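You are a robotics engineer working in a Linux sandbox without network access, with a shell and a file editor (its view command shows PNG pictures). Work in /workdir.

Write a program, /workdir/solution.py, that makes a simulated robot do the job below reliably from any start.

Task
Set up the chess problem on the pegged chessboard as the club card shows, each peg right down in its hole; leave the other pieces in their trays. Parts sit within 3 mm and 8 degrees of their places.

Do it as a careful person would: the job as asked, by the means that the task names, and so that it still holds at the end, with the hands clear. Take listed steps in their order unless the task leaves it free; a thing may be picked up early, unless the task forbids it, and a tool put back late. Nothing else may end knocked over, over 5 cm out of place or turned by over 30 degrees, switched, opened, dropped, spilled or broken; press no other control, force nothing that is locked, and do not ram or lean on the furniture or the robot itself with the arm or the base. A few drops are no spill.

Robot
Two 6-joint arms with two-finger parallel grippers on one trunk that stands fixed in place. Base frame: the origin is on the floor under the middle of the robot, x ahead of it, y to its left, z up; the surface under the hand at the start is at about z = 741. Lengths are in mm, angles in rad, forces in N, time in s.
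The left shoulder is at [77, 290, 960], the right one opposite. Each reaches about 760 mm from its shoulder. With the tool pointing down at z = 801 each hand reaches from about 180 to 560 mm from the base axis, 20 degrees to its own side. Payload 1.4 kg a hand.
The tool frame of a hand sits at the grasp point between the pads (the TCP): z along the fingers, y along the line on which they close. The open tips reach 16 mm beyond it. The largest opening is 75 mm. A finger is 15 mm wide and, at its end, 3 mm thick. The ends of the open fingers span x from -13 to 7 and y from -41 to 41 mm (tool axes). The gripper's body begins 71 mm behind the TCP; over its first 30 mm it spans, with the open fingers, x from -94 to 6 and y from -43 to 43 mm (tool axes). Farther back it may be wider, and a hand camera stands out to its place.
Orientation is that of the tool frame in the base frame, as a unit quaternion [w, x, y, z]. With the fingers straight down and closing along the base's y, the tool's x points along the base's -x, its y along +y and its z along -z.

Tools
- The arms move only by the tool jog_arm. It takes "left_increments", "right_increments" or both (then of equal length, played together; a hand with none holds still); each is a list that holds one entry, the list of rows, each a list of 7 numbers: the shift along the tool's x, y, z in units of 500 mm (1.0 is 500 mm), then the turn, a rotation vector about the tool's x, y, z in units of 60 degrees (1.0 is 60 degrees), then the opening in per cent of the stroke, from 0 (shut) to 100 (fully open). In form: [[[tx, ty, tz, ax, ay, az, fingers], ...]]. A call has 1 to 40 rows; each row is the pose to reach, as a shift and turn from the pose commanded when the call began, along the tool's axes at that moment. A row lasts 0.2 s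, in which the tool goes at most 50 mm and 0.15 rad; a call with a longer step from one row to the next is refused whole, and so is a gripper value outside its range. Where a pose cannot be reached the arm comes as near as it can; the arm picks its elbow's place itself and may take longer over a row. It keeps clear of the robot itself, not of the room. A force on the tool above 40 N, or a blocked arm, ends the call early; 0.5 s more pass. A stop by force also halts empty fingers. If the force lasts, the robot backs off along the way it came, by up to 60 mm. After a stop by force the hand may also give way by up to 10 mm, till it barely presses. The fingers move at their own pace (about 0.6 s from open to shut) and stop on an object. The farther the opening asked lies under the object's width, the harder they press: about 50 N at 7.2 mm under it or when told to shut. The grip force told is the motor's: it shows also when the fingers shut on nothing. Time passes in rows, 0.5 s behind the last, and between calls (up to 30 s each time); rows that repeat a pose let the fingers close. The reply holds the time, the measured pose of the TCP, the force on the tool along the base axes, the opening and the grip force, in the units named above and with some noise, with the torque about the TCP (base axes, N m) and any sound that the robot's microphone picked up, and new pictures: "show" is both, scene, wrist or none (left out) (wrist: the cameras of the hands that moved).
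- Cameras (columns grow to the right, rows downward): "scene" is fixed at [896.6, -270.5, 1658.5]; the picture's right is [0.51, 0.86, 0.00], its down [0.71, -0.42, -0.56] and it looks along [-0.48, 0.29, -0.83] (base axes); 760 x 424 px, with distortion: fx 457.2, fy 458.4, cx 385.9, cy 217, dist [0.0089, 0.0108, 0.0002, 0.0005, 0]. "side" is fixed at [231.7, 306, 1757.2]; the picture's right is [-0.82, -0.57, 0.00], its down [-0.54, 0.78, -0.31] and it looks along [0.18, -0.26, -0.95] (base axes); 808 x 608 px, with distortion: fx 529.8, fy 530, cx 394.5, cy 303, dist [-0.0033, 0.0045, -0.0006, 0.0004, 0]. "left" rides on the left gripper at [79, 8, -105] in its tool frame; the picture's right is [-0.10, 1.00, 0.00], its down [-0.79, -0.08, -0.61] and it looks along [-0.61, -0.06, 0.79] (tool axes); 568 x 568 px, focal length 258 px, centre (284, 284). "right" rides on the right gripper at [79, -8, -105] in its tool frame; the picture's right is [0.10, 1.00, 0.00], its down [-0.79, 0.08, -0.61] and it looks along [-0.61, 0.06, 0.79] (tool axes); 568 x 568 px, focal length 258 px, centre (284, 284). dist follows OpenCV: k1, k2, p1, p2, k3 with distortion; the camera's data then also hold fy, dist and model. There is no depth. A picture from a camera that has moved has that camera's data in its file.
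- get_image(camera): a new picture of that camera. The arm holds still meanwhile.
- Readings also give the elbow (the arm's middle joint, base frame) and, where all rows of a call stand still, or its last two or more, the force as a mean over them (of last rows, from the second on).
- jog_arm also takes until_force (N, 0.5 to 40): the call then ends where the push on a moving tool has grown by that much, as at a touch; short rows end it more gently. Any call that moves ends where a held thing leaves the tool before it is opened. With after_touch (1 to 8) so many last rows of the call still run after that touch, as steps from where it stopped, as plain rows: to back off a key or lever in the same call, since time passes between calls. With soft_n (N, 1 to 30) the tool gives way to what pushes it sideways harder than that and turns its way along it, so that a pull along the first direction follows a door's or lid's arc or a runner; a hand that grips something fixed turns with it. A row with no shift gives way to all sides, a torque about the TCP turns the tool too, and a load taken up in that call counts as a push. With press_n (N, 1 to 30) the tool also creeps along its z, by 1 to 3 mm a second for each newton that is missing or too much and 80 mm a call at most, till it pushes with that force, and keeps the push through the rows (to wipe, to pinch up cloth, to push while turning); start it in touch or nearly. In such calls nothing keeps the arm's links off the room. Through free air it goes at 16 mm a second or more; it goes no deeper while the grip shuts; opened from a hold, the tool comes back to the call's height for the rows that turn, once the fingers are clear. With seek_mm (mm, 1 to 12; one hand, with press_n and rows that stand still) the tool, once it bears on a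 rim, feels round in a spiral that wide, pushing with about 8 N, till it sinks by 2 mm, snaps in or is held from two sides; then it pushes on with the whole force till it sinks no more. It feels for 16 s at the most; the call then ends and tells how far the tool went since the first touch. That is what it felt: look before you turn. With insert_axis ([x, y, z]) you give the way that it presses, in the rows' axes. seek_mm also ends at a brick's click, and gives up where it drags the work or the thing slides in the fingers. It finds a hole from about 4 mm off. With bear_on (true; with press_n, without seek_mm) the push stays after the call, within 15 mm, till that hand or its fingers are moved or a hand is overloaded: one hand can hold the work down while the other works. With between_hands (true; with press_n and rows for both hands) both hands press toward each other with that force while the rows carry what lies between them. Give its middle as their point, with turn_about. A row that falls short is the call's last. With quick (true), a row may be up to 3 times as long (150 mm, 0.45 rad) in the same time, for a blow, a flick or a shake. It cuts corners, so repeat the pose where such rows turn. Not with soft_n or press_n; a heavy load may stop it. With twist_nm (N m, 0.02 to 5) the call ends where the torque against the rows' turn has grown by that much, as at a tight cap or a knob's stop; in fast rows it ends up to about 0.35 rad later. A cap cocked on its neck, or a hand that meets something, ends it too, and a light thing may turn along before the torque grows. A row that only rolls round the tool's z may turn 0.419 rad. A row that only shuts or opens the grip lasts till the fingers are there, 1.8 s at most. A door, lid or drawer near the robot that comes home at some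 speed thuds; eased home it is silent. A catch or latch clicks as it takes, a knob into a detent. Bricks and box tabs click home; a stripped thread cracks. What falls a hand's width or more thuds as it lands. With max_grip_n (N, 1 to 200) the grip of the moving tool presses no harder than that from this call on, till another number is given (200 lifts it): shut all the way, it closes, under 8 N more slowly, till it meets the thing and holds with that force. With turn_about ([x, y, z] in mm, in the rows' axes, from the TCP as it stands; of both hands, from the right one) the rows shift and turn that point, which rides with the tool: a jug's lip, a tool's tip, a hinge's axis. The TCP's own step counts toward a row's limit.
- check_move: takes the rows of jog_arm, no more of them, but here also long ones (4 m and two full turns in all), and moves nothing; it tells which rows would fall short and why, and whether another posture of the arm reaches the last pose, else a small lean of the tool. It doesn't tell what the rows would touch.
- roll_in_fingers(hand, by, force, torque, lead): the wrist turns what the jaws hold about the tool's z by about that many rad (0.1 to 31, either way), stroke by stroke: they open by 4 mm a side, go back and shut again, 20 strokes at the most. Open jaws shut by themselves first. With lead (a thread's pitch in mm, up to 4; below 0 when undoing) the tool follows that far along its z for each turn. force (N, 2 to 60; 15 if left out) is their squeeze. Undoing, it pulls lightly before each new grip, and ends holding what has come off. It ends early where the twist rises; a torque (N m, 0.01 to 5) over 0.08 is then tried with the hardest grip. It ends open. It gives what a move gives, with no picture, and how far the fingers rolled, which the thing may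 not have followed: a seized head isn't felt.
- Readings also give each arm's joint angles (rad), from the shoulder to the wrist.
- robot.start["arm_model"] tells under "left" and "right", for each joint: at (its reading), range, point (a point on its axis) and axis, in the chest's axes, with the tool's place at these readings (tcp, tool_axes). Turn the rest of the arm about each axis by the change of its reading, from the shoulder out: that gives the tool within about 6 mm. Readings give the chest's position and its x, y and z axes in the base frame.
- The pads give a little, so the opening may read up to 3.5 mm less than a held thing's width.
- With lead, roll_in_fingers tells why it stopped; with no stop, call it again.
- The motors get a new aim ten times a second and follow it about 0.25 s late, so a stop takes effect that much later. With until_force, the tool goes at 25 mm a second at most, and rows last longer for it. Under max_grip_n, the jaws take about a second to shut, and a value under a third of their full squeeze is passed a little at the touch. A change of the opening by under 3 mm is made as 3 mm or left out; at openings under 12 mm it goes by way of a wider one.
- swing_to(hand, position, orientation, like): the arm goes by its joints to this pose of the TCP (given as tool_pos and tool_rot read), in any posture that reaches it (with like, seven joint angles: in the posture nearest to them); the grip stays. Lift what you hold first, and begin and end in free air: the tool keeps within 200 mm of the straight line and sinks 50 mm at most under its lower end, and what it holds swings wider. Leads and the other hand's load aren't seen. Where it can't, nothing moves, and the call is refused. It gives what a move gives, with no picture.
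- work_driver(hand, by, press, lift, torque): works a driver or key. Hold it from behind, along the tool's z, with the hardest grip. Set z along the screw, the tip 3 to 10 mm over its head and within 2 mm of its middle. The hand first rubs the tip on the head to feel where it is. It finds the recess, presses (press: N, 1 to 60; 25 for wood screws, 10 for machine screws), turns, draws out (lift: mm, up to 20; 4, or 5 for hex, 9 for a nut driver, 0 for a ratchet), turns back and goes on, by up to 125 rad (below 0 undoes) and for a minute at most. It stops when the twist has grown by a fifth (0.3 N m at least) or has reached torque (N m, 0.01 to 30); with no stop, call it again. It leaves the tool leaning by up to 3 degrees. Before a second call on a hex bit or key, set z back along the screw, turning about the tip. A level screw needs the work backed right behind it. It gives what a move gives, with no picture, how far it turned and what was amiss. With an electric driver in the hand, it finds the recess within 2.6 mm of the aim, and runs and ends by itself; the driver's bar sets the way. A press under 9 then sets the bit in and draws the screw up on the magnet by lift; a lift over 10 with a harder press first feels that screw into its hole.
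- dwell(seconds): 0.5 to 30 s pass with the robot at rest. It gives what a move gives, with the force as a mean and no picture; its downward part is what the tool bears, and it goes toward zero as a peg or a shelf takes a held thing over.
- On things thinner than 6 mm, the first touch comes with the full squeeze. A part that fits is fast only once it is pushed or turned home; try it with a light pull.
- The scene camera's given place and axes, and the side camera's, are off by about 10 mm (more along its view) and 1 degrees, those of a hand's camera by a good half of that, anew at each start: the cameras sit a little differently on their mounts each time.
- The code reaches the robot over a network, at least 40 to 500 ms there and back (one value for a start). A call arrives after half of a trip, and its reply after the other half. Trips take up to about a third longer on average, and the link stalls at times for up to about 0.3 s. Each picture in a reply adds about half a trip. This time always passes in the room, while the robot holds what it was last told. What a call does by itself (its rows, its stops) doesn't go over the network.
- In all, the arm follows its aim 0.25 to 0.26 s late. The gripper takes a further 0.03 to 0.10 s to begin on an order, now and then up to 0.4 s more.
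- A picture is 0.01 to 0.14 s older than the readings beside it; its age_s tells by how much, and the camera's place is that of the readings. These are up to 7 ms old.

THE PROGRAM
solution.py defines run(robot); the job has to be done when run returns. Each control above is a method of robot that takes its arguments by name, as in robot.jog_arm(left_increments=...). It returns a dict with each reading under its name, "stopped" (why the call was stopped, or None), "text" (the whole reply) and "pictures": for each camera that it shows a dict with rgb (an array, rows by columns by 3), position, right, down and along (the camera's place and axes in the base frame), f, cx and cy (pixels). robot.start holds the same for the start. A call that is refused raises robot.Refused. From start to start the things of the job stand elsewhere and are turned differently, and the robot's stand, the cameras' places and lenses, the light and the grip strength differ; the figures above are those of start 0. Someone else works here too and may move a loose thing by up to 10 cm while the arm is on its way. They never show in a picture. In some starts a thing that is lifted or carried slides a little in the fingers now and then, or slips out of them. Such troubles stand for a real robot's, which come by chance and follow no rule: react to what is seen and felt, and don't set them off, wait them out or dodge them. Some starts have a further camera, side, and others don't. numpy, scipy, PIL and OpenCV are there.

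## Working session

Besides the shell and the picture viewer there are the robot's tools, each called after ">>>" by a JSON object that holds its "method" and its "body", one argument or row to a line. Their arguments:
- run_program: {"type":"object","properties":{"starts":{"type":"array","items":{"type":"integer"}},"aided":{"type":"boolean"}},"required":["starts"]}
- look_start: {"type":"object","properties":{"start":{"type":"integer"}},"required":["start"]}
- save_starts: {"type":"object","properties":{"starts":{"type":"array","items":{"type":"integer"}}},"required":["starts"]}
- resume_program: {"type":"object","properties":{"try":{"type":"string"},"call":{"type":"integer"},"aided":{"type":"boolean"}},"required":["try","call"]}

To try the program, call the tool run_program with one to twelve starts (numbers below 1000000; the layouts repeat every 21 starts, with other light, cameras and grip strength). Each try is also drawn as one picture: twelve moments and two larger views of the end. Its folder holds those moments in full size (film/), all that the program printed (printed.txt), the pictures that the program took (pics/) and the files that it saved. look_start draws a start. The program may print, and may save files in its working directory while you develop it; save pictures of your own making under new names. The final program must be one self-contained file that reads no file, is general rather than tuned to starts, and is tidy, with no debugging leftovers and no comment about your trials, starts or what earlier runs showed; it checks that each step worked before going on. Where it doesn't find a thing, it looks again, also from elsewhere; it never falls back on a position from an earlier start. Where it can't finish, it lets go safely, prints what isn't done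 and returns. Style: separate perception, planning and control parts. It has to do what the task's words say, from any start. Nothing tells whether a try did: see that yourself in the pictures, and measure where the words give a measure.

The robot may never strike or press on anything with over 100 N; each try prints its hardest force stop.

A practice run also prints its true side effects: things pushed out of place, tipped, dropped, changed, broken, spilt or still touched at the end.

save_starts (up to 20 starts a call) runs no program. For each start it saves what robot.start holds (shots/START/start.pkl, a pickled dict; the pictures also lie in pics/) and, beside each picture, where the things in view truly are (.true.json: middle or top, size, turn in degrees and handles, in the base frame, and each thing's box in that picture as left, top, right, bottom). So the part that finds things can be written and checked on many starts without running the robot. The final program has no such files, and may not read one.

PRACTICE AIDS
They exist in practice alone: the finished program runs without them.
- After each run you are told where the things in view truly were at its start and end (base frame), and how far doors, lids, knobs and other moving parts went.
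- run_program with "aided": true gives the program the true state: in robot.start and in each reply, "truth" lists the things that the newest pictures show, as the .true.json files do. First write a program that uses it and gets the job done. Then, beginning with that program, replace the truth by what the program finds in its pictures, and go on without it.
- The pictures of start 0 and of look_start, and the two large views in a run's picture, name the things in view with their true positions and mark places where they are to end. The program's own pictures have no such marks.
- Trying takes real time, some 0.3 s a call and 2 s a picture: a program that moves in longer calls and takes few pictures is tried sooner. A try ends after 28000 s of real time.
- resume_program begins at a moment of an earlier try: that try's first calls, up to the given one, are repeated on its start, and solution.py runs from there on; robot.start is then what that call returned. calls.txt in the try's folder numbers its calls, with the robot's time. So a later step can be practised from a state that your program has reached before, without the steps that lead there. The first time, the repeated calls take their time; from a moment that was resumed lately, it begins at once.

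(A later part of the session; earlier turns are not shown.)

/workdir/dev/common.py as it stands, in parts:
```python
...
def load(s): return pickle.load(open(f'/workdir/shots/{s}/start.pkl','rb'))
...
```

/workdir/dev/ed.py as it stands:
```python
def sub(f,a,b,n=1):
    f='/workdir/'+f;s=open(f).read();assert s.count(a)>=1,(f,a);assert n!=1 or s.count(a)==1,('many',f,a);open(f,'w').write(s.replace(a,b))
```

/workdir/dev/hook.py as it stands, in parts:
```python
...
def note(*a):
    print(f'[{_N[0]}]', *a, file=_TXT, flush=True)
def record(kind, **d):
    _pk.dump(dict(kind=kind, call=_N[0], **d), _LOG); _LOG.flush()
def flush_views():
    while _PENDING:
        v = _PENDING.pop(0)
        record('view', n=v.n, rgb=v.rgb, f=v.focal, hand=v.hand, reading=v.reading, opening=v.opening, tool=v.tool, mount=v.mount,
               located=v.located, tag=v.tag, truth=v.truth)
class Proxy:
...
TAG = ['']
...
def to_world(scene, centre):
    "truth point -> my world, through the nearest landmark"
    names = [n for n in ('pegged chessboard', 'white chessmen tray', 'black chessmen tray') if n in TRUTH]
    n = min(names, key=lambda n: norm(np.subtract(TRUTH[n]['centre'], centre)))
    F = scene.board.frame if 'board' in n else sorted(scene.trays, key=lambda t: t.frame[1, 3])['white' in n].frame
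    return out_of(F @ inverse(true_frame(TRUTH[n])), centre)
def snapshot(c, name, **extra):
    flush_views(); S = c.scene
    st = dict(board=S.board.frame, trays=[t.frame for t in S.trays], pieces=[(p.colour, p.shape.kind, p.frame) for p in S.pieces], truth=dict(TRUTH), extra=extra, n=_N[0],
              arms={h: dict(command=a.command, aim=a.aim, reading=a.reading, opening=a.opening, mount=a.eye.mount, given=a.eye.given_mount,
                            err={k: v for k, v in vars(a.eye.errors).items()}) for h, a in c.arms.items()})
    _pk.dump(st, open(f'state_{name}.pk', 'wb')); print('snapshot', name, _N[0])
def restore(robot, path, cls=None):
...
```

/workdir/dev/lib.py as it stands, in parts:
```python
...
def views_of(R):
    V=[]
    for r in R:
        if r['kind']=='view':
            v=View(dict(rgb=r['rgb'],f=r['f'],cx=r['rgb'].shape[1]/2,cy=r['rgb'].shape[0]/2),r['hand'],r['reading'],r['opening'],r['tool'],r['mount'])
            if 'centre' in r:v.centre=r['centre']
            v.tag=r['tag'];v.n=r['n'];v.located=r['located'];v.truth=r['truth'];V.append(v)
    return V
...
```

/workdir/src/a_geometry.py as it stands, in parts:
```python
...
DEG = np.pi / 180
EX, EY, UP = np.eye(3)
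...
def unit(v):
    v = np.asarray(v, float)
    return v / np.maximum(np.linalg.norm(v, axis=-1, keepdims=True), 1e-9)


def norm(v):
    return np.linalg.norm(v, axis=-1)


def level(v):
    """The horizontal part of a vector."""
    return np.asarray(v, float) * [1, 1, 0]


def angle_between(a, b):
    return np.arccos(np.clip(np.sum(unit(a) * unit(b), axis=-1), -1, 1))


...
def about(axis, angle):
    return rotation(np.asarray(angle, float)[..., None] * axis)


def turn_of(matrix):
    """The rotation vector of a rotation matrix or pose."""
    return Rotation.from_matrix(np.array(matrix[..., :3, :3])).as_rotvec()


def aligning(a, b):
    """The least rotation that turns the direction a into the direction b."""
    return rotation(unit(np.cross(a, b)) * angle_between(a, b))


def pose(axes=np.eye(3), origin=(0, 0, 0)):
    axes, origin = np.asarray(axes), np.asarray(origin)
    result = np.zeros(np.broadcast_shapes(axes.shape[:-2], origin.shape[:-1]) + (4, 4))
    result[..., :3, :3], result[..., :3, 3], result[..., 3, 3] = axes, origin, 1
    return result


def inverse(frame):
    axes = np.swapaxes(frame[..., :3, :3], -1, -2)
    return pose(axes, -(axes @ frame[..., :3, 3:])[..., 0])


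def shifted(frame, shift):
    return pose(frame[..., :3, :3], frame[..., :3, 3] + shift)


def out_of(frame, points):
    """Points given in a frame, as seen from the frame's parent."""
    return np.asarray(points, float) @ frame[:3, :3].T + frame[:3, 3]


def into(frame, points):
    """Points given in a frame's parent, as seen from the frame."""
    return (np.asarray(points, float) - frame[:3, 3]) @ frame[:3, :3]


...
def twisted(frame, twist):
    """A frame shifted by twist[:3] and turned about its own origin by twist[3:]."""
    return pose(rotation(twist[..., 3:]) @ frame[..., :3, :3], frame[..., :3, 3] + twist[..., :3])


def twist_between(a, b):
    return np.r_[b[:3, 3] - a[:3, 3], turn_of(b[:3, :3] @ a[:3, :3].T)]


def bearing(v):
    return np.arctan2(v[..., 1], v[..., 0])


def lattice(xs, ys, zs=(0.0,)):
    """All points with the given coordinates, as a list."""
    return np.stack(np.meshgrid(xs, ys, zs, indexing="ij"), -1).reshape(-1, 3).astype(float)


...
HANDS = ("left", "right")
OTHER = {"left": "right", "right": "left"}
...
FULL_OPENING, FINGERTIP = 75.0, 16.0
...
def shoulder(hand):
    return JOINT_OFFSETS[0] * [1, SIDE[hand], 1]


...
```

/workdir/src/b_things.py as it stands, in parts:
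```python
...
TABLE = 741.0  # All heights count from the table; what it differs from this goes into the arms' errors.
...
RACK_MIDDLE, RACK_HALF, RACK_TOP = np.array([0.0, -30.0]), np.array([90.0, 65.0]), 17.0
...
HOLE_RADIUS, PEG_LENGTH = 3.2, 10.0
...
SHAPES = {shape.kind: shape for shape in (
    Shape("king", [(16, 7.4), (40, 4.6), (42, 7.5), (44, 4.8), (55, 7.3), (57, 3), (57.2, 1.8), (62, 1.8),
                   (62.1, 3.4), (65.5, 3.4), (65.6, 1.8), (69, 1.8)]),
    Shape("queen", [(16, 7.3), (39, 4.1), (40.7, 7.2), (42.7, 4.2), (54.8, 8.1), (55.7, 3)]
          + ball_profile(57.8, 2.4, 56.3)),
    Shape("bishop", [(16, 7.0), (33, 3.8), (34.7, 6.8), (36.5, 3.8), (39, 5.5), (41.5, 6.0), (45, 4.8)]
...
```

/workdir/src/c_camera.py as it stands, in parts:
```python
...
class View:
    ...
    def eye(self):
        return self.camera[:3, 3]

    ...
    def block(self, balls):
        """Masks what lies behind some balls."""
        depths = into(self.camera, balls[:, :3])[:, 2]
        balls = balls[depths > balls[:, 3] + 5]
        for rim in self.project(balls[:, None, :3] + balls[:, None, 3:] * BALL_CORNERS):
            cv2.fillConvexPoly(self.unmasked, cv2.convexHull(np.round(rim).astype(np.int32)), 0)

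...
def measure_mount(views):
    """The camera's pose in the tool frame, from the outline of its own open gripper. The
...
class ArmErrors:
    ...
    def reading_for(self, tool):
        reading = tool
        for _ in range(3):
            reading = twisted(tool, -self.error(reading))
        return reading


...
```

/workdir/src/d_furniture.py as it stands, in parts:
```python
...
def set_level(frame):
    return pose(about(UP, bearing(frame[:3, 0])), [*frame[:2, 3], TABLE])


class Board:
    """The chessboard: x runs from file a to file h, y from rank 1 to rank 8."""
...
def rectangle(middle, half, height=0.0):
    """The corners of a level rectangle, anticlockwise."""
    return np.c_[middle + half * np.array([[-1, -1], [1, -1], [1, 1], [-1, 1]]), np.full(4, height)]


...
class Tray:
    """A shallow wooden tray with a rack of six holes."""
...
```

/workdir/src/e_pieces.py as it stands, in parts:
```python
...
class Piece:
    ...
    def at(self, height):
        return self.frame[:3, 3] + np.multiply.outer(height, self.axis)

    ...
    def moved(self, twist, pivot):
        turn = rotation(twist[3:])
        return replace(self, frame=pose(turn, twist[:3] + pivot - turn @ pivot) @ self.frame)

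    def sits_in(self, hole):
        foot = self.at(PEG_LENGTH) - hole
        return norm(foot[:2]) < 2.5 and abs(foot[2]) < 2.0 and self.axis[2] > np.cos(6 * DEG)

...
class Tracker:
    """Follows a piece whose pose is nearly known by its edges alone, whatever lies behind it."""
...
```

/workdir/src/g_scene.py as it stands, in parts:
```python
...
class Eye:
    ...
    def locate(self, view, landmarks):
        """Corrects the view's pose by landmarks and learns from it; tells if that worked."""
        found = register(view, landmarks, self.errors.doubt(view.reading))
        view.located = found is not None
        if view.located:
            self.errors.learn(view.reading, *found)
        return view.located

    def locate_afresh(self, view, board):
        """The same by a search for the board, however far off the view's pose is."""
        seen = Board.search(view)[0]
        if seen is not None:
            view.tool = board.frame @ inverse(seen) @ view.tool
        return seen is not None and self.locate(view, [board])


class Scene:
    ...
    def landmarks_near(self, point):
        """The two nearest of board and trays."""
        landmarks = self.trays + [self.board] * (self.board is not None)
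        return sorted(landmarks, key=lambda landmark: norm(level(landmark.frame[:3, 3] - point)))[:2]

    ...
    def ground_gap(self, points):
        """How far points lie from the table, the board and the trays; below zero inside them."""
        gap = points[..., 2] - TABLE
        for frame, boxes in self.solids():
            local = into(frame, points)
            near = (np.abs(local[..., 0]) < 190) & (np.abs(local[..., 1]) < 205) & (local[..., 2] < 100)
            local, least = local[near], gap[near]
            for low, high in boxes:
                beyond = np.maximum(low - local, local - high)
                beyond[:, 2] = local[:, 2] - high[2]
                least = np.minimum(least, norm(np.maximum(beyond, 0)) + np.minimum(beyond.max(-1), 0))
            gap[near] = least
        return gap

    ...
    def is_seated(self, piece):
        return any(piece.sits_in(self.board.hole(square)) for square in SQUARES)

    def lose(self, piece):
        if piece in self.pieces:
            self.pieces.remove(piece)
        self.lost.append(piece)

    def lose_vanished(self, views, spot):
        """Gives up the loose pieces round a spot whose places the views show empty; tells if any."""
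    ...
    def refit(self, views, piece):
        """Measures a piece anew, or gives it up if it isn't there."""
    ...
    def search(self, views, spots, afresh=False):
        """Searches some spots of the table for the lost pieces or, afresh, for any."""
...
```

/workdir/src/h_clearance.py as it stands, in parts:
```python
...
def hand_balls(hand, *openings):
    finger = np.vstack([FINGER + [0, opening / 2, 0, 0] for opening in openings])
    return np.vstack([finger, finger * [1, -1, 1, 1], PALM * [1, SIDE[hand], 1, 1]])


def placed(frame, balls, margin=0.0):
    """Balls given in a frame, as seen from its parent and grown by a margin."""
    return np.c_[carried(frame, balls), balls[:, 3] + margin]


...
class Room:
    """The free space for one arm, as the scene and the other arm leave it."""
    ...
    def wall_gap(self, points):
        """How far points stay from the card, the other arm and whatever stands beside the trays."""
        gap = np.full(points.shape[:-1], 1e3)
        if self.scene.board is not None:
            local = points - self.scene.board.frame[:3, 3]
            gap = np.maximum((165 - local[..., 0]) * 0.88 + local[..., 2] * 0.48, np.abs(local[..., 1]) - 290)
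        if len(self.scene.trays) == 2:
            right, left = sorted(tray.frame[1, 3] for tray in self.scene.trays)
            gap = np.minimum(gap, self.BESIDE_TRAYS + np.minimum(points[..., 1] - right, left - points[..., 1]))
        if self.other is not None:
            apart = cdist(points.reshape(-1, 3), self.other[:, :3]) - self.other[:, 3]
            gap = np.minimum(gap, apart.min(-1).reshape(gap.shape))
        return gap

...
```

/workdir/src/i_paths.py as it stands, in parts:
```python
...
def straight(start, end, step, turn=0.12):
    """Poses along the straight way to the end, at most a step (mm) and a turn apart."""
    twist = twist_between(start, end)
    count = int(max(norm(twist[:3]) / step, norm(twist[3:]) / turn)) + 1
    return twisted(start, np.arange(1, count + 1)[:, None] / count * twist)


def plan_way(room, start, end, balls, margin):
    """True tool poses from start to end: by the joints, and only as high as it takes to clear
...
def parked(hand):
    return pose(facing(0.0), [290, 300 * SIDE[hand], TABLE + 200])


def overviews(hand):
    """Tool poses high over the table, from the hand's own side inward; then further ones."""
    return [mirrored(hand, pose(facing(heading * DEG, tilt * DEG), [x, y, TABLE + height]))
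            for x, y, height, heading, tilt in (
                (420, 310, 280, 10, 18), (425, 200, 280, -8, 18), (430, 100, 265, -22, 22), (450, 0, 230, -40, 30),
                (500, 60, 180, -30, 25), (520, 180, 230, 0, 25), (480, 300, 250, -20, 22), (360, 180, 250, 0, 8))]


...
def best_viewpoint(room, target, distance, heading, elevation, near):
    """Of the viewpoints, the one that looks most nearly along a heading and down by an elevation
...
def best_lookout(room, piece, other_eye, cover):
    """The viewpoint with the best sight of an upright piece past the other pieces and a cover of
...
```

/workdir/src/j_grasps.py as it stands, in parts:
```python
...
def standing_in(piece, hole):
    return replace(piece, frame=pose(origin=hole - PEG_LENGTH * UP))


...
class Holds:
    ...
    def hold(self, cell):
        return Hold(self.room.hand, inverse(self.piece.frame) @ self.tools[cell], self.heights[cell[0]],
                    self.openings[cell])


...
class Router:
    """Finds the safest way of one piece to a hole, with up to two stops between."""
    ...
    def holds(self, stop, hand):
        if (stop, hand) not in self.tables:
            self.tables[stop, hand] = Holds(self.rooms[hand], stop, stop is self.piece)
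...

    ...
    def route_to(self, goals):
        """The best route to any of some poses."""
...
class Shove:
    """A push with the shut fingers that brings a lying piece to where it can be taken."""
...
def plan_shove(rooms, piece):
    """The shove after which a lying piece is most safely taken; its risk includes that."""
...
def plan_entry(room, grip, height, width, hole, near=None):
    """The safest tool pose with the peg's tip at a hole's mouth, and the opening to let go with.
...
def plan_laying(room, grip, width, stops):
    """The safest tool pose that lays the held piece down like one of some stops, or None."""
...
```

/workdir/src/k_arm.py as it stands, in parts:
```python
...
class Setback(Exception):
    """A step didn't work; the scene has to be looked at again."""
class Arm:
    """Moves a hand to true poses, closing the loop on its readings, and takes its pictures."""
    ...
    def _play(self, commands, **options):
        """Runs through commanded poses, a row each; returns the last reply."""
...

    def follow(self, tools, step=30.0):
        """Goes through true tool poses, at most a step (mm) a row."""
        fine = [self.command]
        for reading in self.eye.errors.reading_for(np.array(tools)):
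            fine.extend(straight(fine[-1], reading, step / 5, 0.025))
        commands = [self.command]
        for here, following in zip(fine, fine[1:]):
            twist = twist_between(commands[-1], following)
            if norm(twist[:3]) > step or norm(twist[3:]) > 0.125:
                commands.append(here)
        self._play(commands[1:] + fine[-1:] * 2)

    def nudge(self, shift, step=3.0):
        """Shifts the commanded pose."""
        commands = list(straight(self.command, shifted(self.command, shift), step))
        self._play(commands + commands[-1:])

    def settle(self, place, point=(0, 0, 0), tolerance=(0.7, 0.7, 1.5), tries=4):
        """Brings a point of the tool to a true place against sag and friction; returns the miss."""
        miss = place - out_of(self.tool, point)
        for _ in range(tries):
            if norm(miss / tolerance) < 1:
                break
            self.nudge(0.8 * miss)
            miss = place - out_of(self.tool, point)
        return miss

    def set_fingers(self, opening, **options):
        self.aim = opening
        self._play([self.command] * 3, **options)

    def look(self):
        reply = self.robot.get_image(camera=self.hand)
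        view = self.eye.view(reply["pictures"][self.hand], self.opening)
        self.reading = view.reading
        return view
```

```bash
cd /workdir/dev; python - <<'P'
from ed import sub
sub('src/g_scene.py','''            local, least = local[near], gap[near]
            for low, high in boxes:
                beyond = np.maximum(low - local, local - high)
                beyond[:, 2] = local[:, 2] - high[2]
                least = np.minimum(least, norm(np.maximum(beyond, 0)) + np.minimum(beyond.max(-1), 0))
''','''            (x, y, z), least = local[near].T.copy(), gap[near]
            for low, high in boxes if len(least) else ():
                beyond = np.array([np.maximum(low[0] - x, x - high[0]), np.maximum(low[1] - y, y - high[1]), z - high[2]])
                least = np.minimum(least, np.sqrt(np.sum(np.maximum(beyond, 0)**2, 0)) + np.minimum(beyond.max(0), 0))
''')
sub('src/h_clearance.py','''        if self.other is not None:
            apart = cdist(points.reshape(-1, 3), self.other[:, :3]) - self.other[:, 3]
            gap = np.minimum(gap, apart.min(-1).reshape(gap.shape))
''','''        near = points[..., 2] > (self.other[:, 2] - self.other[:, 3]).min() - 90
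        gap[near] = np.minimum(gap[near], (cdist(self.other[:, :3], points[near]) - self.other[:, 3:]).min(0))
''')
sub('src/a_geometry.py','return np.linalg.norm(v, axis=-1)','return np.sqrt(np.einsum("...i,...i", v, v))')
s=open('../src/k_arm.py').read()
s=s[:s.index('    def follow')]+'''    def follow(self, tools, step=30.0):
        """Goes through true tool poses, at most a step (mm) a row."""
        sag = np.clip(self.command[2, 3] - self.reading[2, 3], 0, 15) * UP
        fine = [self.command]
        for reading in self.eye.errors.reading_for(np.array(tools)):
            fine.extend(straight(fine[-1], shifted(reading, sag), step / 5, 0.025))
        commands = [self.command]
        for here, following in zip(fine, fine[1:]):
            twist = twist_between(commands[-1], following)
            if norm(twist[:3]) > step or norm(twist[3:]) > 0.125:
                commands.append(here)
        self._play(commands[1:] + fine[-1:] * 3)

    def nudge(self, shift, step=3.0, turn=(0, 0, 0)):
        """Shifts and turns the commanded pose, which keeps its lead over sag and friction."""
        commands = list(straight(self.command, twisted(self.command, np.r_[shift, turn]), step, 0.05))
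        self._play(commands + commands[-1:])

    def glide(self, tool, step=6.0):
        """Goes straight to a true pose nearby."""
        twist = twist_between(self.reading, self.eye.errors.reading_for(tool))
        self.nudge(twist[:3], step, twist[3:] * (norm(twist[3:]) > 1.0 * DEG))

    def settle(self, place, point=(0, 0, 0), tolerance=(0.7, 0.7, 1.5), tries=5):
        """Brings a point of the tool to a true place against sag and friction; returns the miss."""
        miss = place - out_of(self.tool, point)
        for _ in range(tries):
            if norm(miss / tolerance) < 1:
                break
            self.nudge(0.9 * miss * (np.abs(miss) > 0.4 * np.array(tolerance)))
            miss = place - out_of(self.tool, point)
        return miss

    def set_fingers(self, opening, **options):
        self.aim = opening
        self._play([self.command] * 3, **options)

    def look(self):
        reply = self.robot.get_image(camera=self.hand)
        view = self.eye.view(reply["pictures"][self.hand], self.opening)
        self.reading = view.reading
        return view
'''
open('../src/k_arm.py','w').write(s)
P
cd ../src; mv l_job.py l_crew.py; cat > l_crew.py <<'P'
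# ======================================================================================
# Control: looking around.
# ======================================================================================

class Crew:
    """Both arms in their scene: moves them through free air and has them look at things."""

    def __init__(self, robot):
        self.scene = Scene()
        self.arms = {hand: Arm(robot, hand) for hand in HANDS}

    def room(self, hand):
        return Room(self.scene, self.arms[hand].eye, self.arms[OTHER[hand]].tool)

    def travel(self, hand, tool, opening=FULL_OPENING, margin=25.0, load=None):
        """Takes a hand to a pose through free air, with an opening or with a load."""
        arm = self.arms[hand]
        if load is None:
            balls = hand_balls(hand, arm.opening, opening)
        else:
            balls = np.vstack([hand_balls(hand, arm.opening), load])
        way = plan_way(self.room(hand), arm.tool, tool, balls, margin)
        if way is None:
            raise Setback(f"there is no free way for the {hand} arm")
        if load is None:
            if arm.aim != opening and way[0, 2, 3] > arm.tool[2, 3] + margin / 2:
                arm.follow(way[:1], 15.0)
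            arm.aim = opening
        arm.follow(way)

    def park(self, hand):
        if norm(self.arms[hand].tool[:3, 3] - parked(hand)[:3, 3]) > 50:
            self.travel(hand, parked(hand))

    def hand_for(self, spot):
        """The hand that is nearer to a spot; the other one makes way."""
        hand = min(HANDS, key=lambda hand: norm(spot - shoulder(hand)))
        self.park(OTHER[hand])
        return hand

    def look(self, hand, point):
        """A new view whose pose is corrected by the landmarks near a point."""
        arm, other = self.arms[hand], self.arms[OTHER[hand]]
        view = arm.look()
        view.block(placed(other.tool, hand_balls(other.hand, other.opening), 2.0))
        arm.eye.locate(view, self.scene.landmarks_near(point))
        return view

    def look_at(self, hand, target, distance, turn, elevation):
        """A view of a target, from a direction turned aside from the arm's own."""
        heading = bearing(target - shoulder(hand)) + turn
        tool = best_viewpoint(self.room(hand), target, distance, heading, elevation, self.arms[hand].tool)
        if tool is None:
            raise Setback(f"the {hand} arm has no place to look from")
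        self.travel(hand, tool)
        return self.look(hand, target)

    def _get_bearings(self, hand):
        """Looks over the table till the camera's mount and the board are found."""
        arm, views = self.arms[hand], []
        self.park(OTHER[hand])
        for tool in overviews(hand):
            self.travel(hand, tool)
            views.append(arm.look())
            mount = measure_mount(views) if len(views) >= 4 else None
            if mount is None:
                continue
            arm.eye.mount = mount
            for view in views:
                view.mount = mount
            seen = [frame for frame in (Board.search(view)[0] for view in views) if frame is not None]
            if len(seen) >= 2:
                self.scene.board = self.scene.board or Board(set_level(seen[-1]))
                return [view for view in views if arm.eye.locate_afresh(view, self.scene.board)]
        raise Setback(f"the {hand} camera doesn't find the board")

    def find_furniture(self):
        self.scene.board, self.scene.trays = None, []
        views = [view for hand in HANDS for view in self._get_bearings(hand)]
        self.scene.trays = Tray.search(views, self.scene.board)
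        if len(self.scene.trays) < 2:
            raise Setback("a tray isn't found")

    def survey(self, frame, afresh=False, turn=40 * DEG):
        """Searches the table round a frame's origin for the lost pieces or, afresh, for any."""
        hand = self.hand_for(frame[:3, 3])
        corners = out_of(frame, rectangle(np.array([0, -15]), np.array([50, 55]), RACK_TOP))
        views = [self.look_at(hand, corner, 275, side * turn, 60 * DEG) for side in (-1, 1) for corner in corners[::-side]]
        spots = out_of(frame, lattice(np.arange(-215, 216, 3), np.arange(-230, 165, 3)))
        self.scene.search([view for view in views if view.located], spots, afresh)

    def examine(self, piece, turns=(-42, 42), radius=120):
        """Has a close look at a piece's place: measures the piece, checks its neighbours and
        searches there for what is lost."""
        spot = level(piece.middle) + (TABLE + 20) * UP
        hand = self.hand_for(spot)
        views = [self.look_at(hand, spot, 230, turn * DEG, 58 * DEG) for turn in turns]
        self.scene.lose_vanished(views, spot)
        if piece in self.scene.pieces:
            self.scene.refit(views, piece)
        spots = lattice(*[np.arange(-radius, radius + 1, 3)] * 2)
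        self.scene.search(views, spot + spots[norm(spots) < radius])
P
cat > m_handling.py <<'P'
# ======================================================================================
# Control: handling a piece.
# ======================================================================================

class Handler:
    """Handles one piece with one hand. At a hole, the other hand's camera helps."""

    FIRM_GRIP, LOOSE_GRIP = 24.0, 6.0
    # How far a piece may be from where it is expected: along, then about three axes.
    AT_REST = np.array([2.0, 2.0, 1.2, 1.5 * DEG, 1.5 * DEG, 3 * DEG])
    NEWLY_GRIPPED = np.array([2.5, 1.0, 2.5, 3 * DEG, 6 * DEG, 3 * DEG])

    def __init__(self, crew, piece, hold):
        self.crew, self.scene, self.piece, self.hold = crew, crew.scene, piece, hold
        self.hand, self.arm = hold.hand, crew.arms[hold.hand]
        self.grip = None  # While the piece is held: the piece as it lies in the tool's frame.

    def _aim_at_piece(self):
        """Looks at the resting piece; returns the tool pose for the hold."""
        view = self.crew.look(self.hand, self.piece.middle)
        spot = self.piece.at(self.hold.height)
        seen, agreement = Tracker(self.scene, [view], self.piece).follow(self.piece, spot, np.eye(3), self.AT_REST)
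        if self.scene.lose_vanished([view], spot) or agreement < Tracker.GOOD_FIT:
            raise Setback(f"things round the {self.piece} aren't where they were")
        return shifted(self.piece.frame @ self.hold.tool, seen.at(self.hold.height) - spot)

    def _reach(self):
        """Brings the hand down to the hold in stages, looking at each; returns the way back up."""
        goal = self.piece.frame @ self.hold.tool
        up = unit(UP - goal[:3, 1] * goal[2, 1])
        top = out_of(self.piece.frame, self.piece.shape.corners)[:, 2].max()
        clear = up * (top + 11 - out_of(goal, FINGERTIP * UP)[2])
        self.crew.park(OTHER[self.hand])
        self.crew.travel(self.hand, shifted(goal, clear + 30 * up), self.hold.opening, 20.0)
        self.arm.glide(shifted(self._aim_at_piece(), clear))
        goal = self._aim_at_piece()
        self.arm.settle(goal[:3, 3] + clear - 3 * up, tolerance=(1.0, 1.0, 3.0))
        self.arm.nudge(goal[:3, 3] + up - self.arm.tool[:3, 3], 4.0)
        tolerance = np.array([1.2, 1.2, 2.0 if self.piece.upright else 0.9])
        for leniency in (1.2, 1.6, 2.5):
            self.arm.settle(goal[:3, 3], tolerance=tolerance, tries=3)
            goal = self._aim_at_piece()
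            if norm((goal[:3, 3] - self.arm.tool[:3, 3]) / tolerance) < leniency:
                return clear
        raise Setback(f"the fingers don't get down to the {self.piece}")

    def shove(self, stroke):
        clear = self._reach()
        end = self.arm.tool[:3, 3] + stroke
        self.arm.nudge(stroke, 2.0)
        self.arm.settle(end, tolerance=(2.5, 2.5, 5.0), tries=2)
        self.arm.nudge(clear + 20 * UP - 3 * unit(stroke), 6.0)

    def pick(self):
        self._reach()
        self.arm.set_fingers(0.0, max_grip_n=self.FIRM_GRIP)
        self.scene.pieces.remove(self.piece)
        grip = replace(self.piece, frame=inverse(self.hold.tool))
        turn = turn_of(aligning(grip.axis, grip.axis * [1, 0, 1]))
        self.grip = grip.moved(np.r_[0, 0, 0, turn], grip.at(self.hold.height))
        self._check_fingers()
        self.arm.nudge(16 * UP, 4.0)
        self.arm.nudge(14 * UP, 7.0)
        self._measure([self.crew.look(self.hand, self.piece.middle)])

    @property
    def held(self):
        """The held piece, where it is now."""
        return replace(self.grip, frame=self.arm.tool @ self.grip.frame)

    def _check_fingers(self):
        if self.arm.opening < 4:
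            raise Setback(f"the {self.piece} isn't in the fingers")

    def _measure(self, views, doubt=1.0):
        """Measures how the piece lies in the fingers; the first view is this hand's."""
        self._check_fingers()
        held, tool = self.held, views[0].tool
        spreads = self.NEWLY_GRIPPED * (1 if held.shape.round else np.array([1, 1.5, 1, 2.5, 1, 2.5]))
        tracker = Tracker(self.scene, views, held)
        seen, agreement = max((tracker.follow(held, held.at(self.hold.height), tool[:3, :3], factor * spreads)
                               for factor in (doubt, 2.0)), key=lambda found: found[1])
        if agreement < tracker.GOOD_FIT:
            raise Setback(f"the {self.piece} isn't seen in the fingers")
        self.grip = replace(seen, frame=inverse(self.arm.tool) @ seen.frame)

    def _carry(self, tool):
        self.crew.travel(self.hand, tool, margin=16.0, load=placed(self.grip.frame, self.grip.shape.balls))
        self._check_fingers()

    def _let_go(self, opening):
        """Opens the fingers and takes them up, clear of the piece."""
        self.piece.frame, self.grip = self.held.frame, None
        self.scene.pieces.append(self.piece)
        self.arm.set_fingers(opening)
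        self.arm.nudge(42 * UP, 5.0)

    def lay_down(self, stops):
        tool = plan_laying(self.crew.room(self.hand), self.grip, self.arm.opening, stops)
        if tool is None:
            raise Setback(f"there is no way to lay the {self.piece} down")
        self._carry(shifted(tool, 45 * UP))
        self.crew.look(self.hand, tool[:3, 3])
        self.arm.glide(shifted(tool, 3 * UP))
        self.arm.settle(tool[:3, 3], tolerance=(4.0, 4.0, 1.0), tries=3)
        self._let_go(self.arm.opening + 12)

    def _plan_entry(self, hole, near=None):
        room = Room(self.scene, self.arm.eye, parked(OTHER[self.hand]))
        plan = plan_entry(room, self.grip, self.hold.height, self.arm.opening, hole, near)
        if plan is None:
            raise Setback(f"the {self.piece} can't be set in as it is held")
        return plan

    def _watch(self, hole):
        """Measures the held piece with both cameras; returns where its peg's tip is from the hole."""
        self._measure([self.crew.look(hand, hole) for hand in (self.hand, OTHER[self.hand])], 0.6)
        return self.held.at(0.0) - hole

    def _come_over(self, hole):
        """Brings the peg over a hole and the other camera beside it; returns the opening to let go with."""
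        entry, _ = self._plan_entry(hole)
        self._carry(shifted(entry, 32 * UP))
        self._measure([self.crew.look(self.hand, hole)])
        entry, _ = self._plan_entry(hole, entry)
        self.arm.glide(shifted(entry, 15 * UP))
        lookout = best_lookout(self.crew.room(OTHER[self.hand]), replace(self.grip, frame=entry @ self.grip.frame),
                               (entry @ self.arm.eye.mount)[:3, 3], placed(entry, hand_balls(self.hand, self.arm.opening)))
        if lookout is None:
            raise Setback("the other camera has no sight of the hole")
        self.crew.travel(OTHER[self.hand], lookout)
        self._watch(hole)
        entry, opening = self._plan_entry(hole, entry)
        self.arm.glide(shifted(entry, 6 * UP), 4.0)
        return opening

    def _lower_tip(self, hole, depth):
        """Lowers the peg's tip to a depth in the hole, or till it is held up."""
        for _ in range(4):
            miss = hole - depth * UP - self.held.at(0.0)
            if miss[2] > -0.7:
                break
            self.arm.nudge(miss * [0.5, 0.5, 1.0], 2.0)

    def _enter(self, hole):
        """Aims the peg, sets its tip into the hole and stands the piece up; tells if the peg is in."""
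        for _ in range(3):
            self.arm.settle(hole + 3 * UP, self.grip.at(0.0), (0.6, 0.6, 2.0))
            if norm(self._watch(hole)[:2]) < 1.1:
                break
        for _ in range(3):
            lean = angle_between(self.held.axis, UP)
            self._lower_tip(hole, np.interp(lean / DEG, [5, 10, 25], [6.5, 5.0, 3.5]))
            tip = self._watch(hole)
            if tip[2] > -1.5 or norm(tip[:2]) > 3.0:
                return False
            if angle_between(self.held.axis, UP) < 5 * DEG:
                return True
            self._stand_up(hole)
        return False

    def _stand_up(self, hole):
        """With the peg's tip in the hole, leads the piece upright; it swings in the loosened grip."""
        self.arm.set_fingers(0.0, max_grip_n=self.LOOSE_GRIP)
        pivot, tip = self.grip.at(self.hold.height), hole - 3.5 * UP
        for axis in (unit(self.held.axis + UP), UP):
            self.arm.settle(tip + self.hold.height * axis, pivot, (1.5, 1.5, 2.0), 3)
        upright = into(self.arm.tool, tip)
        self.grip = self.grip.moved(np.r_[0, 0, 0, turn_of(aligning(self.grip.axis, pivot - upright))], pivot)

    def set_in(self, hole):
        """Sets the held piece right down in a hole, lets go and checks that it sits there."""
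        opening = self._come_over(hole)
        for _ in range(5):
            if self._enter(hole):
                break
            self.arm.nudge((5 - min(self.held.at(0.0)[2] - hole[2], 0)) * UP)
        else:
            raise Setback(f"the peg of the {self.piece} doesn't go in")
        self._lower_tip(hole, PEG_LENGTH)
        self._let_go(opening)
        views = [self.crew.look(hand, hole) for hand in HANDS]
        home = standing_in(self.piece, hole)
        seen, agreement = Tracker(self.scene, views, home).follow(home, hole, np.eye(3), self.AT_REST * [0.5, 0.5, 2, 2, 2, 5])
        if agreement < Tracker.GOOD_FIT or not seen.sits_in(hole):
            self.scene.lose(self.piece)
            raise Setback(f"the {self.piece} isn't seen sitting in its hole")
        self.piece.frame = standing_in(seen, hole).frame

    def recover(self, stops):
        """After a setback: gets the hand clear and lays down what it still holds."""
        if self.grip is not None and self.arm.opening < 4:
            self.piece.frame, self.grip = self.held.frame, None
            self.scene.lose(self.piece)
        if self.arm.tool[2, 3] < TABLE + OVER_ANY_PIECE:
            self.arm.nudge(25 * UP, 5.0)
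        self.crew.park(OTHER[self.hand])
        if self.grip is not None:
            self.lay_down(stops)
P
cat > n_job.py <<'P'
# ======================================================================================
# Control: the job.
# ======================================================================================

class Job:
    """Fills the card's squares, far ones first, and looks again after every setback."""

    MOST_STEPS = 14  # For one square.

    def __init__(self, robot):
        self.crew = Crew(robot)
        self.scene, self.problem, self.steps = self.crew.scene, {}, {}

    def _occupant(self, square):
        """The right piece if it sits on its square, else None."""
        hole = self.scene.board.hole(square)
        return next((piece for piece in self.scene.pieces
                     if piece.name == self.problem[square] and piece.sits_in(hole)), None)

    def open_squares(self):
        squares = [square for square in self.problem if self._occupant(square) is None]
        return sorted(squares, key=lambda square: -self.scene.board.hole(square)[0])

    def _candidates(self, square):
        placed_well = [self._occupant(other) for other in self.problem]
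        return [piece for piece in self.scene.pieces if piece.name == self.problem[square] and piece not in placed_well]

    def _router(self, piece, ignore=()):
        return Router(self.scene, [arm.eye for arm in self.crew.arms.values()], piece, ignore)

    def _search_for(self, square):
        """Looks for a piece for a square: where it was last seen, then all over the table."""
        for piece in [lost for lost in self.scene.lost if lost.name == self.problem[square]]:
            self.crew.examine(piece, (-50, -15, 20, 55), 170)
        board = self.scene.board
        fronts = [pose(about(UP, -np.pi / 2), board.frame[:3, 3] + [-240, aside, 0]) for aside in (-200, 200)]
        for frame in [tray.frame for tray in self.scene.trays] + [board.frame] + fronts:
            if not self._candidates(square):
                self.crew.survey(frame, True, (50 - 5 * (self.steps[square] % 4)) * DEG)
        if not self._candidates(square):
            self.steps[square] += self.MOST_STEPS // 3
            raise Setback(f"the {' '.join(self.problem[square])} isn't found")

    def _handle(self, router, plan):
        """Carries out a route's next move, or a shove."""
        handler = Handler(self.crew, router.piece, plan.hold)
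        try:
            if isinstance(plan, Shove):
                handler.shove(plan.stroke)
                return
            handler.pick()
            if plan.stop.upright:
                handler.set_in(plan.stop.at(PEG_LENGTH))
            else:
                handler.lay_down([plan.stop])
        except Setback:
            handler.recover(router.table_spots)
            raise

    def _make_way(self, router):
        """For a piece that is hard to take: moves a needed neighbour that is in the way to a spare
        hole, or shoves the piece. Tells if it did either."""
        piece = router.piece
        needed = [other for square in self.open_squares() for other in self._candidates(square) if other is not piece]
        for other in needed:
            if norm(other.middle - piece.middle) < 200 and self._router(piece, [other]).taking_risk + 1.2 < router.taking_risk:
                its_router = self._router(other)
                route = its_router.route_to(its_router.spare_holes)
                if route.hold is not None:
                    self._handle(its_router, route)
                    return True
        shove = Shove() if piece.upright else plan_shove(router.rooms.values(), piece)
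        if shove.risk + 0.6 < router.taking_risk:
            self._handle(router, shove)
            return True
        return False

    def _advance(self, square):
        """Takes a piece one move nearer to a square."""
        hole = self.scene.board.hole(square)
        if not self._candidates(square):
            self._search_for(square)
            return
        piece = min(self._candidates(square), key=lambda piece: norm(piece.middle - hole) - 150 * piece.upright)
        if not self.scene.is_seated(piece):
            self.crew.examine(piece)
            if piece not in self.scene.pieces:
                return
        router = self._router(piece)
        if router.taking_risk < 1.6 or not self._make_way(router):
            route = router.route_to([standing_in(piece, hole)])
            if route.hold is None:
                self.steps[square] += self.MOST_STEPS // 3
                raise Setback(f"there is no way for the {piece} to {square}")
            self._handle(router, route)

    def prepare(self):
        self.crew.find_furniture()
        self.problem = dict(PROBLEM)
        self.steps = dict.fromkeys(self.problem, 0)
        for tray in sorted(self.scene.trays, key=lambda tray: tray.frame[1, 3]):
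            self.crew.survey(tray.frame, True)

    def work(self):
        while True:
            square = next((square for square in self.open_squares() if self.steps[square] < self.MOST_STEPS), None)
            if square is None:
                return
            self.steps[square] += 1
            try:
                self._advance(square)
            except Setback as setback:
                print(f"Looking again, as {setback}.")
P
cd ../dev; python - <<'P'
from ed import sub
sub('src/j_grasps.py','''    return replace(piece, frame=pose(origin=hole - PEG_LENGTH * UP))''','''    heading = bearing(piece.frame[:3, 0]) if piece.upright else 0.0
    return replace(piece, frame=pose(about(UP, heading), hole - PEG_LENGTH * UP))''')
P
cat > trace.py <<'P'
PROBLEM={'g1':('white','king'),'d5':('white','queen'),'h6':('white','knight'),'g2':('white','pawn'),'h8':('black','king'),'e8':('black','rook'),'g7':('black','pawn'),'h7':('black','pawn')}
CUR={};STAT=[]
def _wrap(cls,name,before=None,after=None):
    f=getattr(cls,name)
    def g(s,*a,**k):
        if before:before(s,*a,**k)
        r=f(s,*a,**k)
        if after:after(s,r,*a,**k)
        return r
    setattr(cls,name,g)
def _tr(p):
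    ts=[t for k,t in TRUTH.items() if k.startswith(f'{p.colour} pegged {p.shape.kind}')]
    if not ts or 'pegged chessboard' not in TRUTH:return ''
    S=CUR['job'].scene;t=min(ts,key=lambda t:norm(to_world(S,t['centre'])-p.middle))
    return f"| truth d{p.middle-to_world(S,t['centre'])} tilt {t['tilt']} @{t['call']}"
def _pd(p): return f"{p} {p.middle} tilt {angle_between(p.axis,UP)/DEG:.0f} head {bearing(p.axis)/DEG:.0f} {_tr(p)}"
def _td(T): return f"{T[:3,3]} tilt {-np.arcsin(T[2,0])/DEG:.0f} head {bearing(-T[:3,0])/DEG:.0f} roll {np.arcsin(T[2,1])/DEG:.0f}"
def _tag(t):
    def f(s,*a,**k):TAG[0]=t
    return f
def _loc0(s,v,lm):CUR['T']=v.tool
def _loc(s,r,v,lm):
    d=twist_between(CUR['T'],v.tool)
    if not r or norm(d[:3])>5:note('   locate',v.hand[0],TAG[0],r,d*[1,1,1,57,57,57])
_wrap(Eye,'locate',_loc0,_loc)
def _fol(s,r,piece,pivot,axes,spreads):
    record('fit',views=[v.n for v in s.free],piece=(*piece.name,r[0].frame),prior=piece.frame,pivot=pivot,axes=axes,spreads=spreads,agree=r[1],others=[(*p.name,p.frame) for p in s.scene.pieces]);CUR.setdefault('ag',[]).append(f'{r[1]:.2f}')
_wrap(Tracker,'follow',None,_fol)
def _ag():return '/'.join(CUR.pop('ag',[]))
_wrap(Handler,'_aim_at_piece',_tag('aim'),lambda s,r:note('  aim',_ag(),'shift',r[:3,3]-(s.piece.frame@s.hold.tool)[:3,3],'togo',r[:3,3]-s.arm.tool[:3,3],'lead',s.arm.command[:3,3]-s.arm.reading[:3,3]))
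def _m0(s,*a,**k):CUR['g']=s.grip
def _m(s,r,*a,**k):
    g=CUR['g'];h=s.hold.height;note('  held',_ag(),'open',s.arm.opening,'pivot',s.grip.at(h),'gamma %.0f out %.0f'%(np.arctan2(-s.grip.axis[0],-s.grip.axis[2])/DEG,s.grip.axis[1]/DEG),'dtip',s.grip.at(0)-g.at(0),'tilt %.0f'%(angle_between(s.held.axis,UP)/DEG),('tip %s'%(s.held.at(0)-CUR['hole'])) if TAG[0]=='set' else '',_tr(s.held))
_wrap(Handler,'_measure',_m0,_m)
def _si(s,hole):TAG[0]='set';CUR['hole']=hole
_wrap(Handler,'set_in',_si,lambda s,r,h:note('  seated',_ag(),_pd(s.piece)))
_wrap(Handler,'_come_over',None,lambda s,r,h:note('  over',_td(s.arm.tool)))
_wrap(Handler,'_enter',None,lambda s,r,h:r or (note('  ENTER FAILED'),STAT.append('miss')))
_wrap(Handler,'_stand_up',lambda s,h:note('  stand up'))
_wrap(Handler,'lay_down',_tag('lay'),lambda s,r,st:note('  laid',_pd(s.piece)))
_wrap(Handler,'recover',lambda s,*a:note('  RECOVER',_ag(),_sys.exc_info()[1]))
_wrap(Crew,'examine',_tag('examine'));_wrap(Crew,'survey',_tag('survey'))
_wrap(Crew,'find_furniture',_tag('over'),lambda s,r:record('scene',board=s.scene.board.frame,trays=[t.frame for t in s.scene.trays]))
_wrap(Scene,'lose',lambda s,p:note('  LOSE',TAG[0],_pd(p)))
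def _s0(s,views,spots,*a,**k):
    CUR['known']=list(s.pieces)
    if s.lost:record('search',views=[v.n for v in views],spots=spots,pieces=[(*p.name,p.frame) for p in s.pieces],lost=[(*p.name,p.frame) for p in s.lost])
_wrap(Scene,'search',_s0,lambda s,r,*a,**k:[note('  found',_pd(p)) for p in s.pieces if p not in CUR['known']])
def _h0(s,router,plan):
    p=router.piece;T=p.frame@plan.hold.tool;k='S' if isinstance(plan,Shove) else 'H' if plan.stop.upright else 'T';STAT.append(k)
    note(' PLAN',k,_pd(p),f'risk {plan.risk:.1f}',plan.hold.hand,'s',plan.hold.height,f'open {plan.hold.opening:.0f}',_td(T),f'skew {np.arcsin(T[:3,1]@p.axis)/DEG:.0f}','pad',into(T,p.at(plan.hold.height)),'to',plan.stroke if k=='S' else plan.stop.middle)
_wrap(Job,'_handle',_h0)
import sys as _sys
def _a0(s,sq):
    note('ADVANCE',sq,s.steps[sq],f'cpu {_time.process_time()-CUR["t0"]:.0f}');flush_views()
    if s.steps[sq]==1:STAT.append(sq+':')
    snapshot(s.crew,str(_N[0]),problem=s.problem,steps=dict(s.steps),lost=[(*p.name,p.frame) for p in s.scene.lost])
    if STAT.count('!')>=LIMIT:raise RuntimeError('too many setbacks')
_wrap(Job,'_advance',_a0)
def _sb(s,msg):Exception.__init__(s,msg);note('SETBACK',msg);STAT.append('!')
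Setback.__init__=_sb
_wrap(Job,'__init__',lambda s,r:CUR.update(job=s))
LIMIT=6;RESUME=None
def run(robot):
    robot=Proxy(robot);CUR['t0']=_time.process_time();del STAT[:]
    try:
        if RESUME:
            job=CUR['job']=Job.__new__(Job);job.crew,x=restore(robot,RESUME);job.scene=job.crew.scene;job.problem=x['problem'];job.steps=x['steps'];job.scene.lost=[Piece(a,SHAPES[k],f) for a,k,f in x['lost']]
        else:
            job=Job(robot);job.prepare()
        job.work();print('open',job.open_squares())
        for h in HANDS:job.crew.park(h)
    except Exception: print(_tb.format_exc()[-300:]);note(_tb.format_exc())
    print(*STAT,f'cpu {_time.process_time()-CUR["t0"]:.0f}');flush_views();record('truth',truth=TRUTH)
P
sed -i "s/; print('snapshot', name, _N\[0\])//; s/located=v.located, tag=v.tag, truth=v.truth)/located=v.located, tag=v.tag, truth=v.truth, mask=np.packbits(v.unmasked>0) if 'unmasked' in vars(v) else None)/" hook.py
sed -i "s/            if 'centre' in r:v.centre=r\['centre'\]/            if r.get('mask') is not None:v.unmasked=np.unpackbits(r['mask']).reshape(v.rgb.shape[:2])/" lib.py
cd ..; ./build.sh hook trace
```

```text
2486 lines
```

>>> {"method": "run_program", "body": {
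  "starts": [1,14],
  "aided": true
}}

```text
start 1: the program ran to its end; ended at 614 s after 295 calls; force stops 0; side effects: none; picture: runs/013_start1/film.png
truly, at the start (base frame, mm): pegged chessboard middle [560.0, 30.0, 761.0], turned -90.0 degrees; white pegged king middle [387.0, 292.0, 766.0], turned 85.0 degrees; white pegged pawn middle [402.0, 398.0, 774.0], turned 75.0 degrees; white pegged knight middle [588.0, 371.0, 762.0], turned 5.0 degrees; white pegged queen middle [479.0, 219.0, 766.0], turned -163.0 degrees; black pegged pawn middle [479.0, -411.0, 774.0], turned 172.0 degrees; black pegged rook middle [492.0, -358.0, 780.0], turned -87.0 degrees; black pegged king middle [649.0, -324.0, 763.0], turned 79.0 degrees; black pegged pawn middle [505.0, -193.0, 774.0], turned -107.0 degrees; white pegged rook middle [457.0, 401.0, 780.0], turned -87.0 degrees; white chessmen tray middle [525.0, 345.0, 758.0], turned -87.0 degrees; black pegged queen middle [489.0, -298.0, 787.0], turned -87.0 degrees; white pegged bishop middle [527.0, 405.0, 783.0], turned -87.0 degrees; black chessmen tray middle [554.0, -295.0, 758.0], turned -87.0 degrees; black pegged knight middle [562.0, -355.0, 781.0], turned -87.0 degrees
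truly, at the end (base frame, mm): pegged chessboard middle [560.0, 30.0, 761.0], turned -90.0 degrees; white pegged king middle [387.0, 292.0, 766.0], turned 85.0 degrees; white pegged pawn middle [402.0, 398.0, 774.0], turned 75.0 degrees; white pegged knight middle [588.0, 371.0, 762.0], turned 5.0 degrees; white pegged queen middle [479.0, 219.0, 766.0], turned -163.0 degrees; black pegged pawn middle [635.0, -45.0, 782.0], turned -178.0 degrees; black pegged rook middle [665.0, 15.0, 785.0], turned -62.0 degrees; black pegged king middle [665.0, -75.0, 797.0], turned 107.0 degrees; black pegged pawn middle [635.0, -74.0, 782.0], turned -97.0 degrees; white pegged bishop middle [527.0, 405.0, 783.0], turned -87.0 degrees; white chessmen tray middle [525.0, 345.0, 758.0], turned -87.0 degrees; white pegged rook middle [457.0, 401.0, 780.0], turned -87.0 degrees; blue patch plug middle [720.0, 338.0, 760.0], turned 180.0 degrees; blue patch plug middle [751.0, 337.0, 760.0], turned 180.0 degrees; blue patch lead middle [737.0, 468.0, 757.0]; yellow patch plug middle [782.0, 337.0, 760.0], turned 180.0 degrees
truly, parts that move: sandwich press switch turns from -7 (shut) to 7 (open) degrees: -7 at the start, -7 to -7 on the way, -7 at the end
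Looking again, as there is no free way for the left arm.
Looking again, as there is no free way for the left arm.
Looking again, as there is no free way for the left arm.
Looking again, as there is no free way for the left arm.
Looking again, as there is no free way for the left arm.
Looking again, as there is no free way for the left arm.
tion.py", line 2417, in g
    if before:before(s,*a,**k)
              ~~~~~~^^^^^^^^^^
  File "solution.py", line 2469, in _a0
    if STAT.count('!')>=LIMIT:raise RuntimeError('too many setbacks')
                              ^^^^^^^^^^^^^^^^^^^^^^^^^^^^^^^^^^^^^^^
RuntimeError: too many setbacks

h8: T H e8: H h7: H g7: H h6: T ! T ! T ! T ! T ! T ! cpu 240

start 14: the program ran to its end; ended at 29 s after 18 calls; force stops 0; side effects: none; picture: runs/013_start14/film.png
truly, at the start (base frame, mm): pegged chessboard middle [559.0, 34.0, 748.0], turned -86.0 degrees; white pegged king middle [455.0, 357.0, 779.0], turned -85.0 degrees; white pegged pawn middle [404.0, 351.0, 762.0], turned 171.0 degrees; white pegged knight middle [602.0, 344.0, 750.0], turned 154.0 degrees; white pegged queen middle [607.0, 420.0, 751.0], turned 113.0 degrees; black pegged pawn middle [503.0, -221.0, 764.0], turned -85.0 degrees; black pegged rook middle [513.0, -340.0, 767.0], turned -85.0 degrees; black pegged king middle [556.0, -412.0, 753.0], turned -109.0 degrees; black pegged pawn middle [519.0, -401.0, 762.0], turned 7.0 degrees; sandwich press switch middle [512.0, -691.0, 925.0], turned to -7.0 degrees (shut -7.0, open 7.0); black pegged queen middle [508.0, -281.0, 774.0], turned -85.0 degrees; white pegged rook middle [450.0, 417.0, 767.0], turned -85.0 degrees; black pegged knight middle [583.0, -335.0,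 769.0], turned -85.0 degrees; white chessmen tray middle [519.0, 363.0, 746.0], turned -85.0 degrees; black chessmen tray middle [573.0, -275.0, 746.0], turned -85.0 degrees; white pegged bishop middle [519.0, 423.0, 771.0], turned -85.0 degrees
truly, at the end (base frame, mm): pegged chessboard middle [559.0, 34.0, 748.0], turned -86.0 degrees; white pegged king middle [455.0, 357.0, 779.0], turned -85.0 degrees; white pegged pawn middle [404.0, 351.0, 762.0], turned 171.0 degrees; white pegged knight middle [602.0, 344.0, 750.0], turned 154.0 degrees; white pegged queen middle [607.0, 420.0, 751.0], turned 113.0 degrees; black pegged pawn middle [503.0, -221.0, 764.0], turned -85.0 degrees; black pegged rook middle [513.0, -340.0, 767.0], turned -85.0 degrees; black pegged king middle [556.0, -412.0, 753.0], turned -109.0 degrees; black pegged pawn middle [519.0, -401.0, 762.0], turned 7.0 degrees; white pegged rook middle [450.0, 417.0, 767.0], turned -85.0 degrees; white chessmen tray middle [519.0, 363.0, 746.0], turned -85.0 degrees; white pegged bishop middle [519.0, 423.0, 771.0], turned -85.0 degrees; black pegged queen middle [508.0, -281.0, 774.0], turned -85.0 degrees; black chessmen tray middle [573.0, -275.0, 746.0], turned -85.0 degrees; chess club card middle [819.0, 65.0, 870.0], turned -86.0 degrees; black pegged knight middle [583.0, -335.0, 769.0], turned -85.0 degrees
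truly, parts that move: sandwich press switch turns from -7 (shut) to 7 (open) degrees: -7 at the start, -7 to -7 on the way, -7 at the end
~~~~~^^
  File "solution.py", line 2330, in prepare
    self.crew.find_furniture()
    ~~~~~~~~~~~~~~~~~~~~~~~~^^
  File "solution.py", line 2418, in g
    r=f(s,*a,**k)
  File "solution.py", line 2009, in find_furniture
    raise Setback("a tray isn't found")
<run_path>.Setback: a tray isn't found

! cpu 3
```

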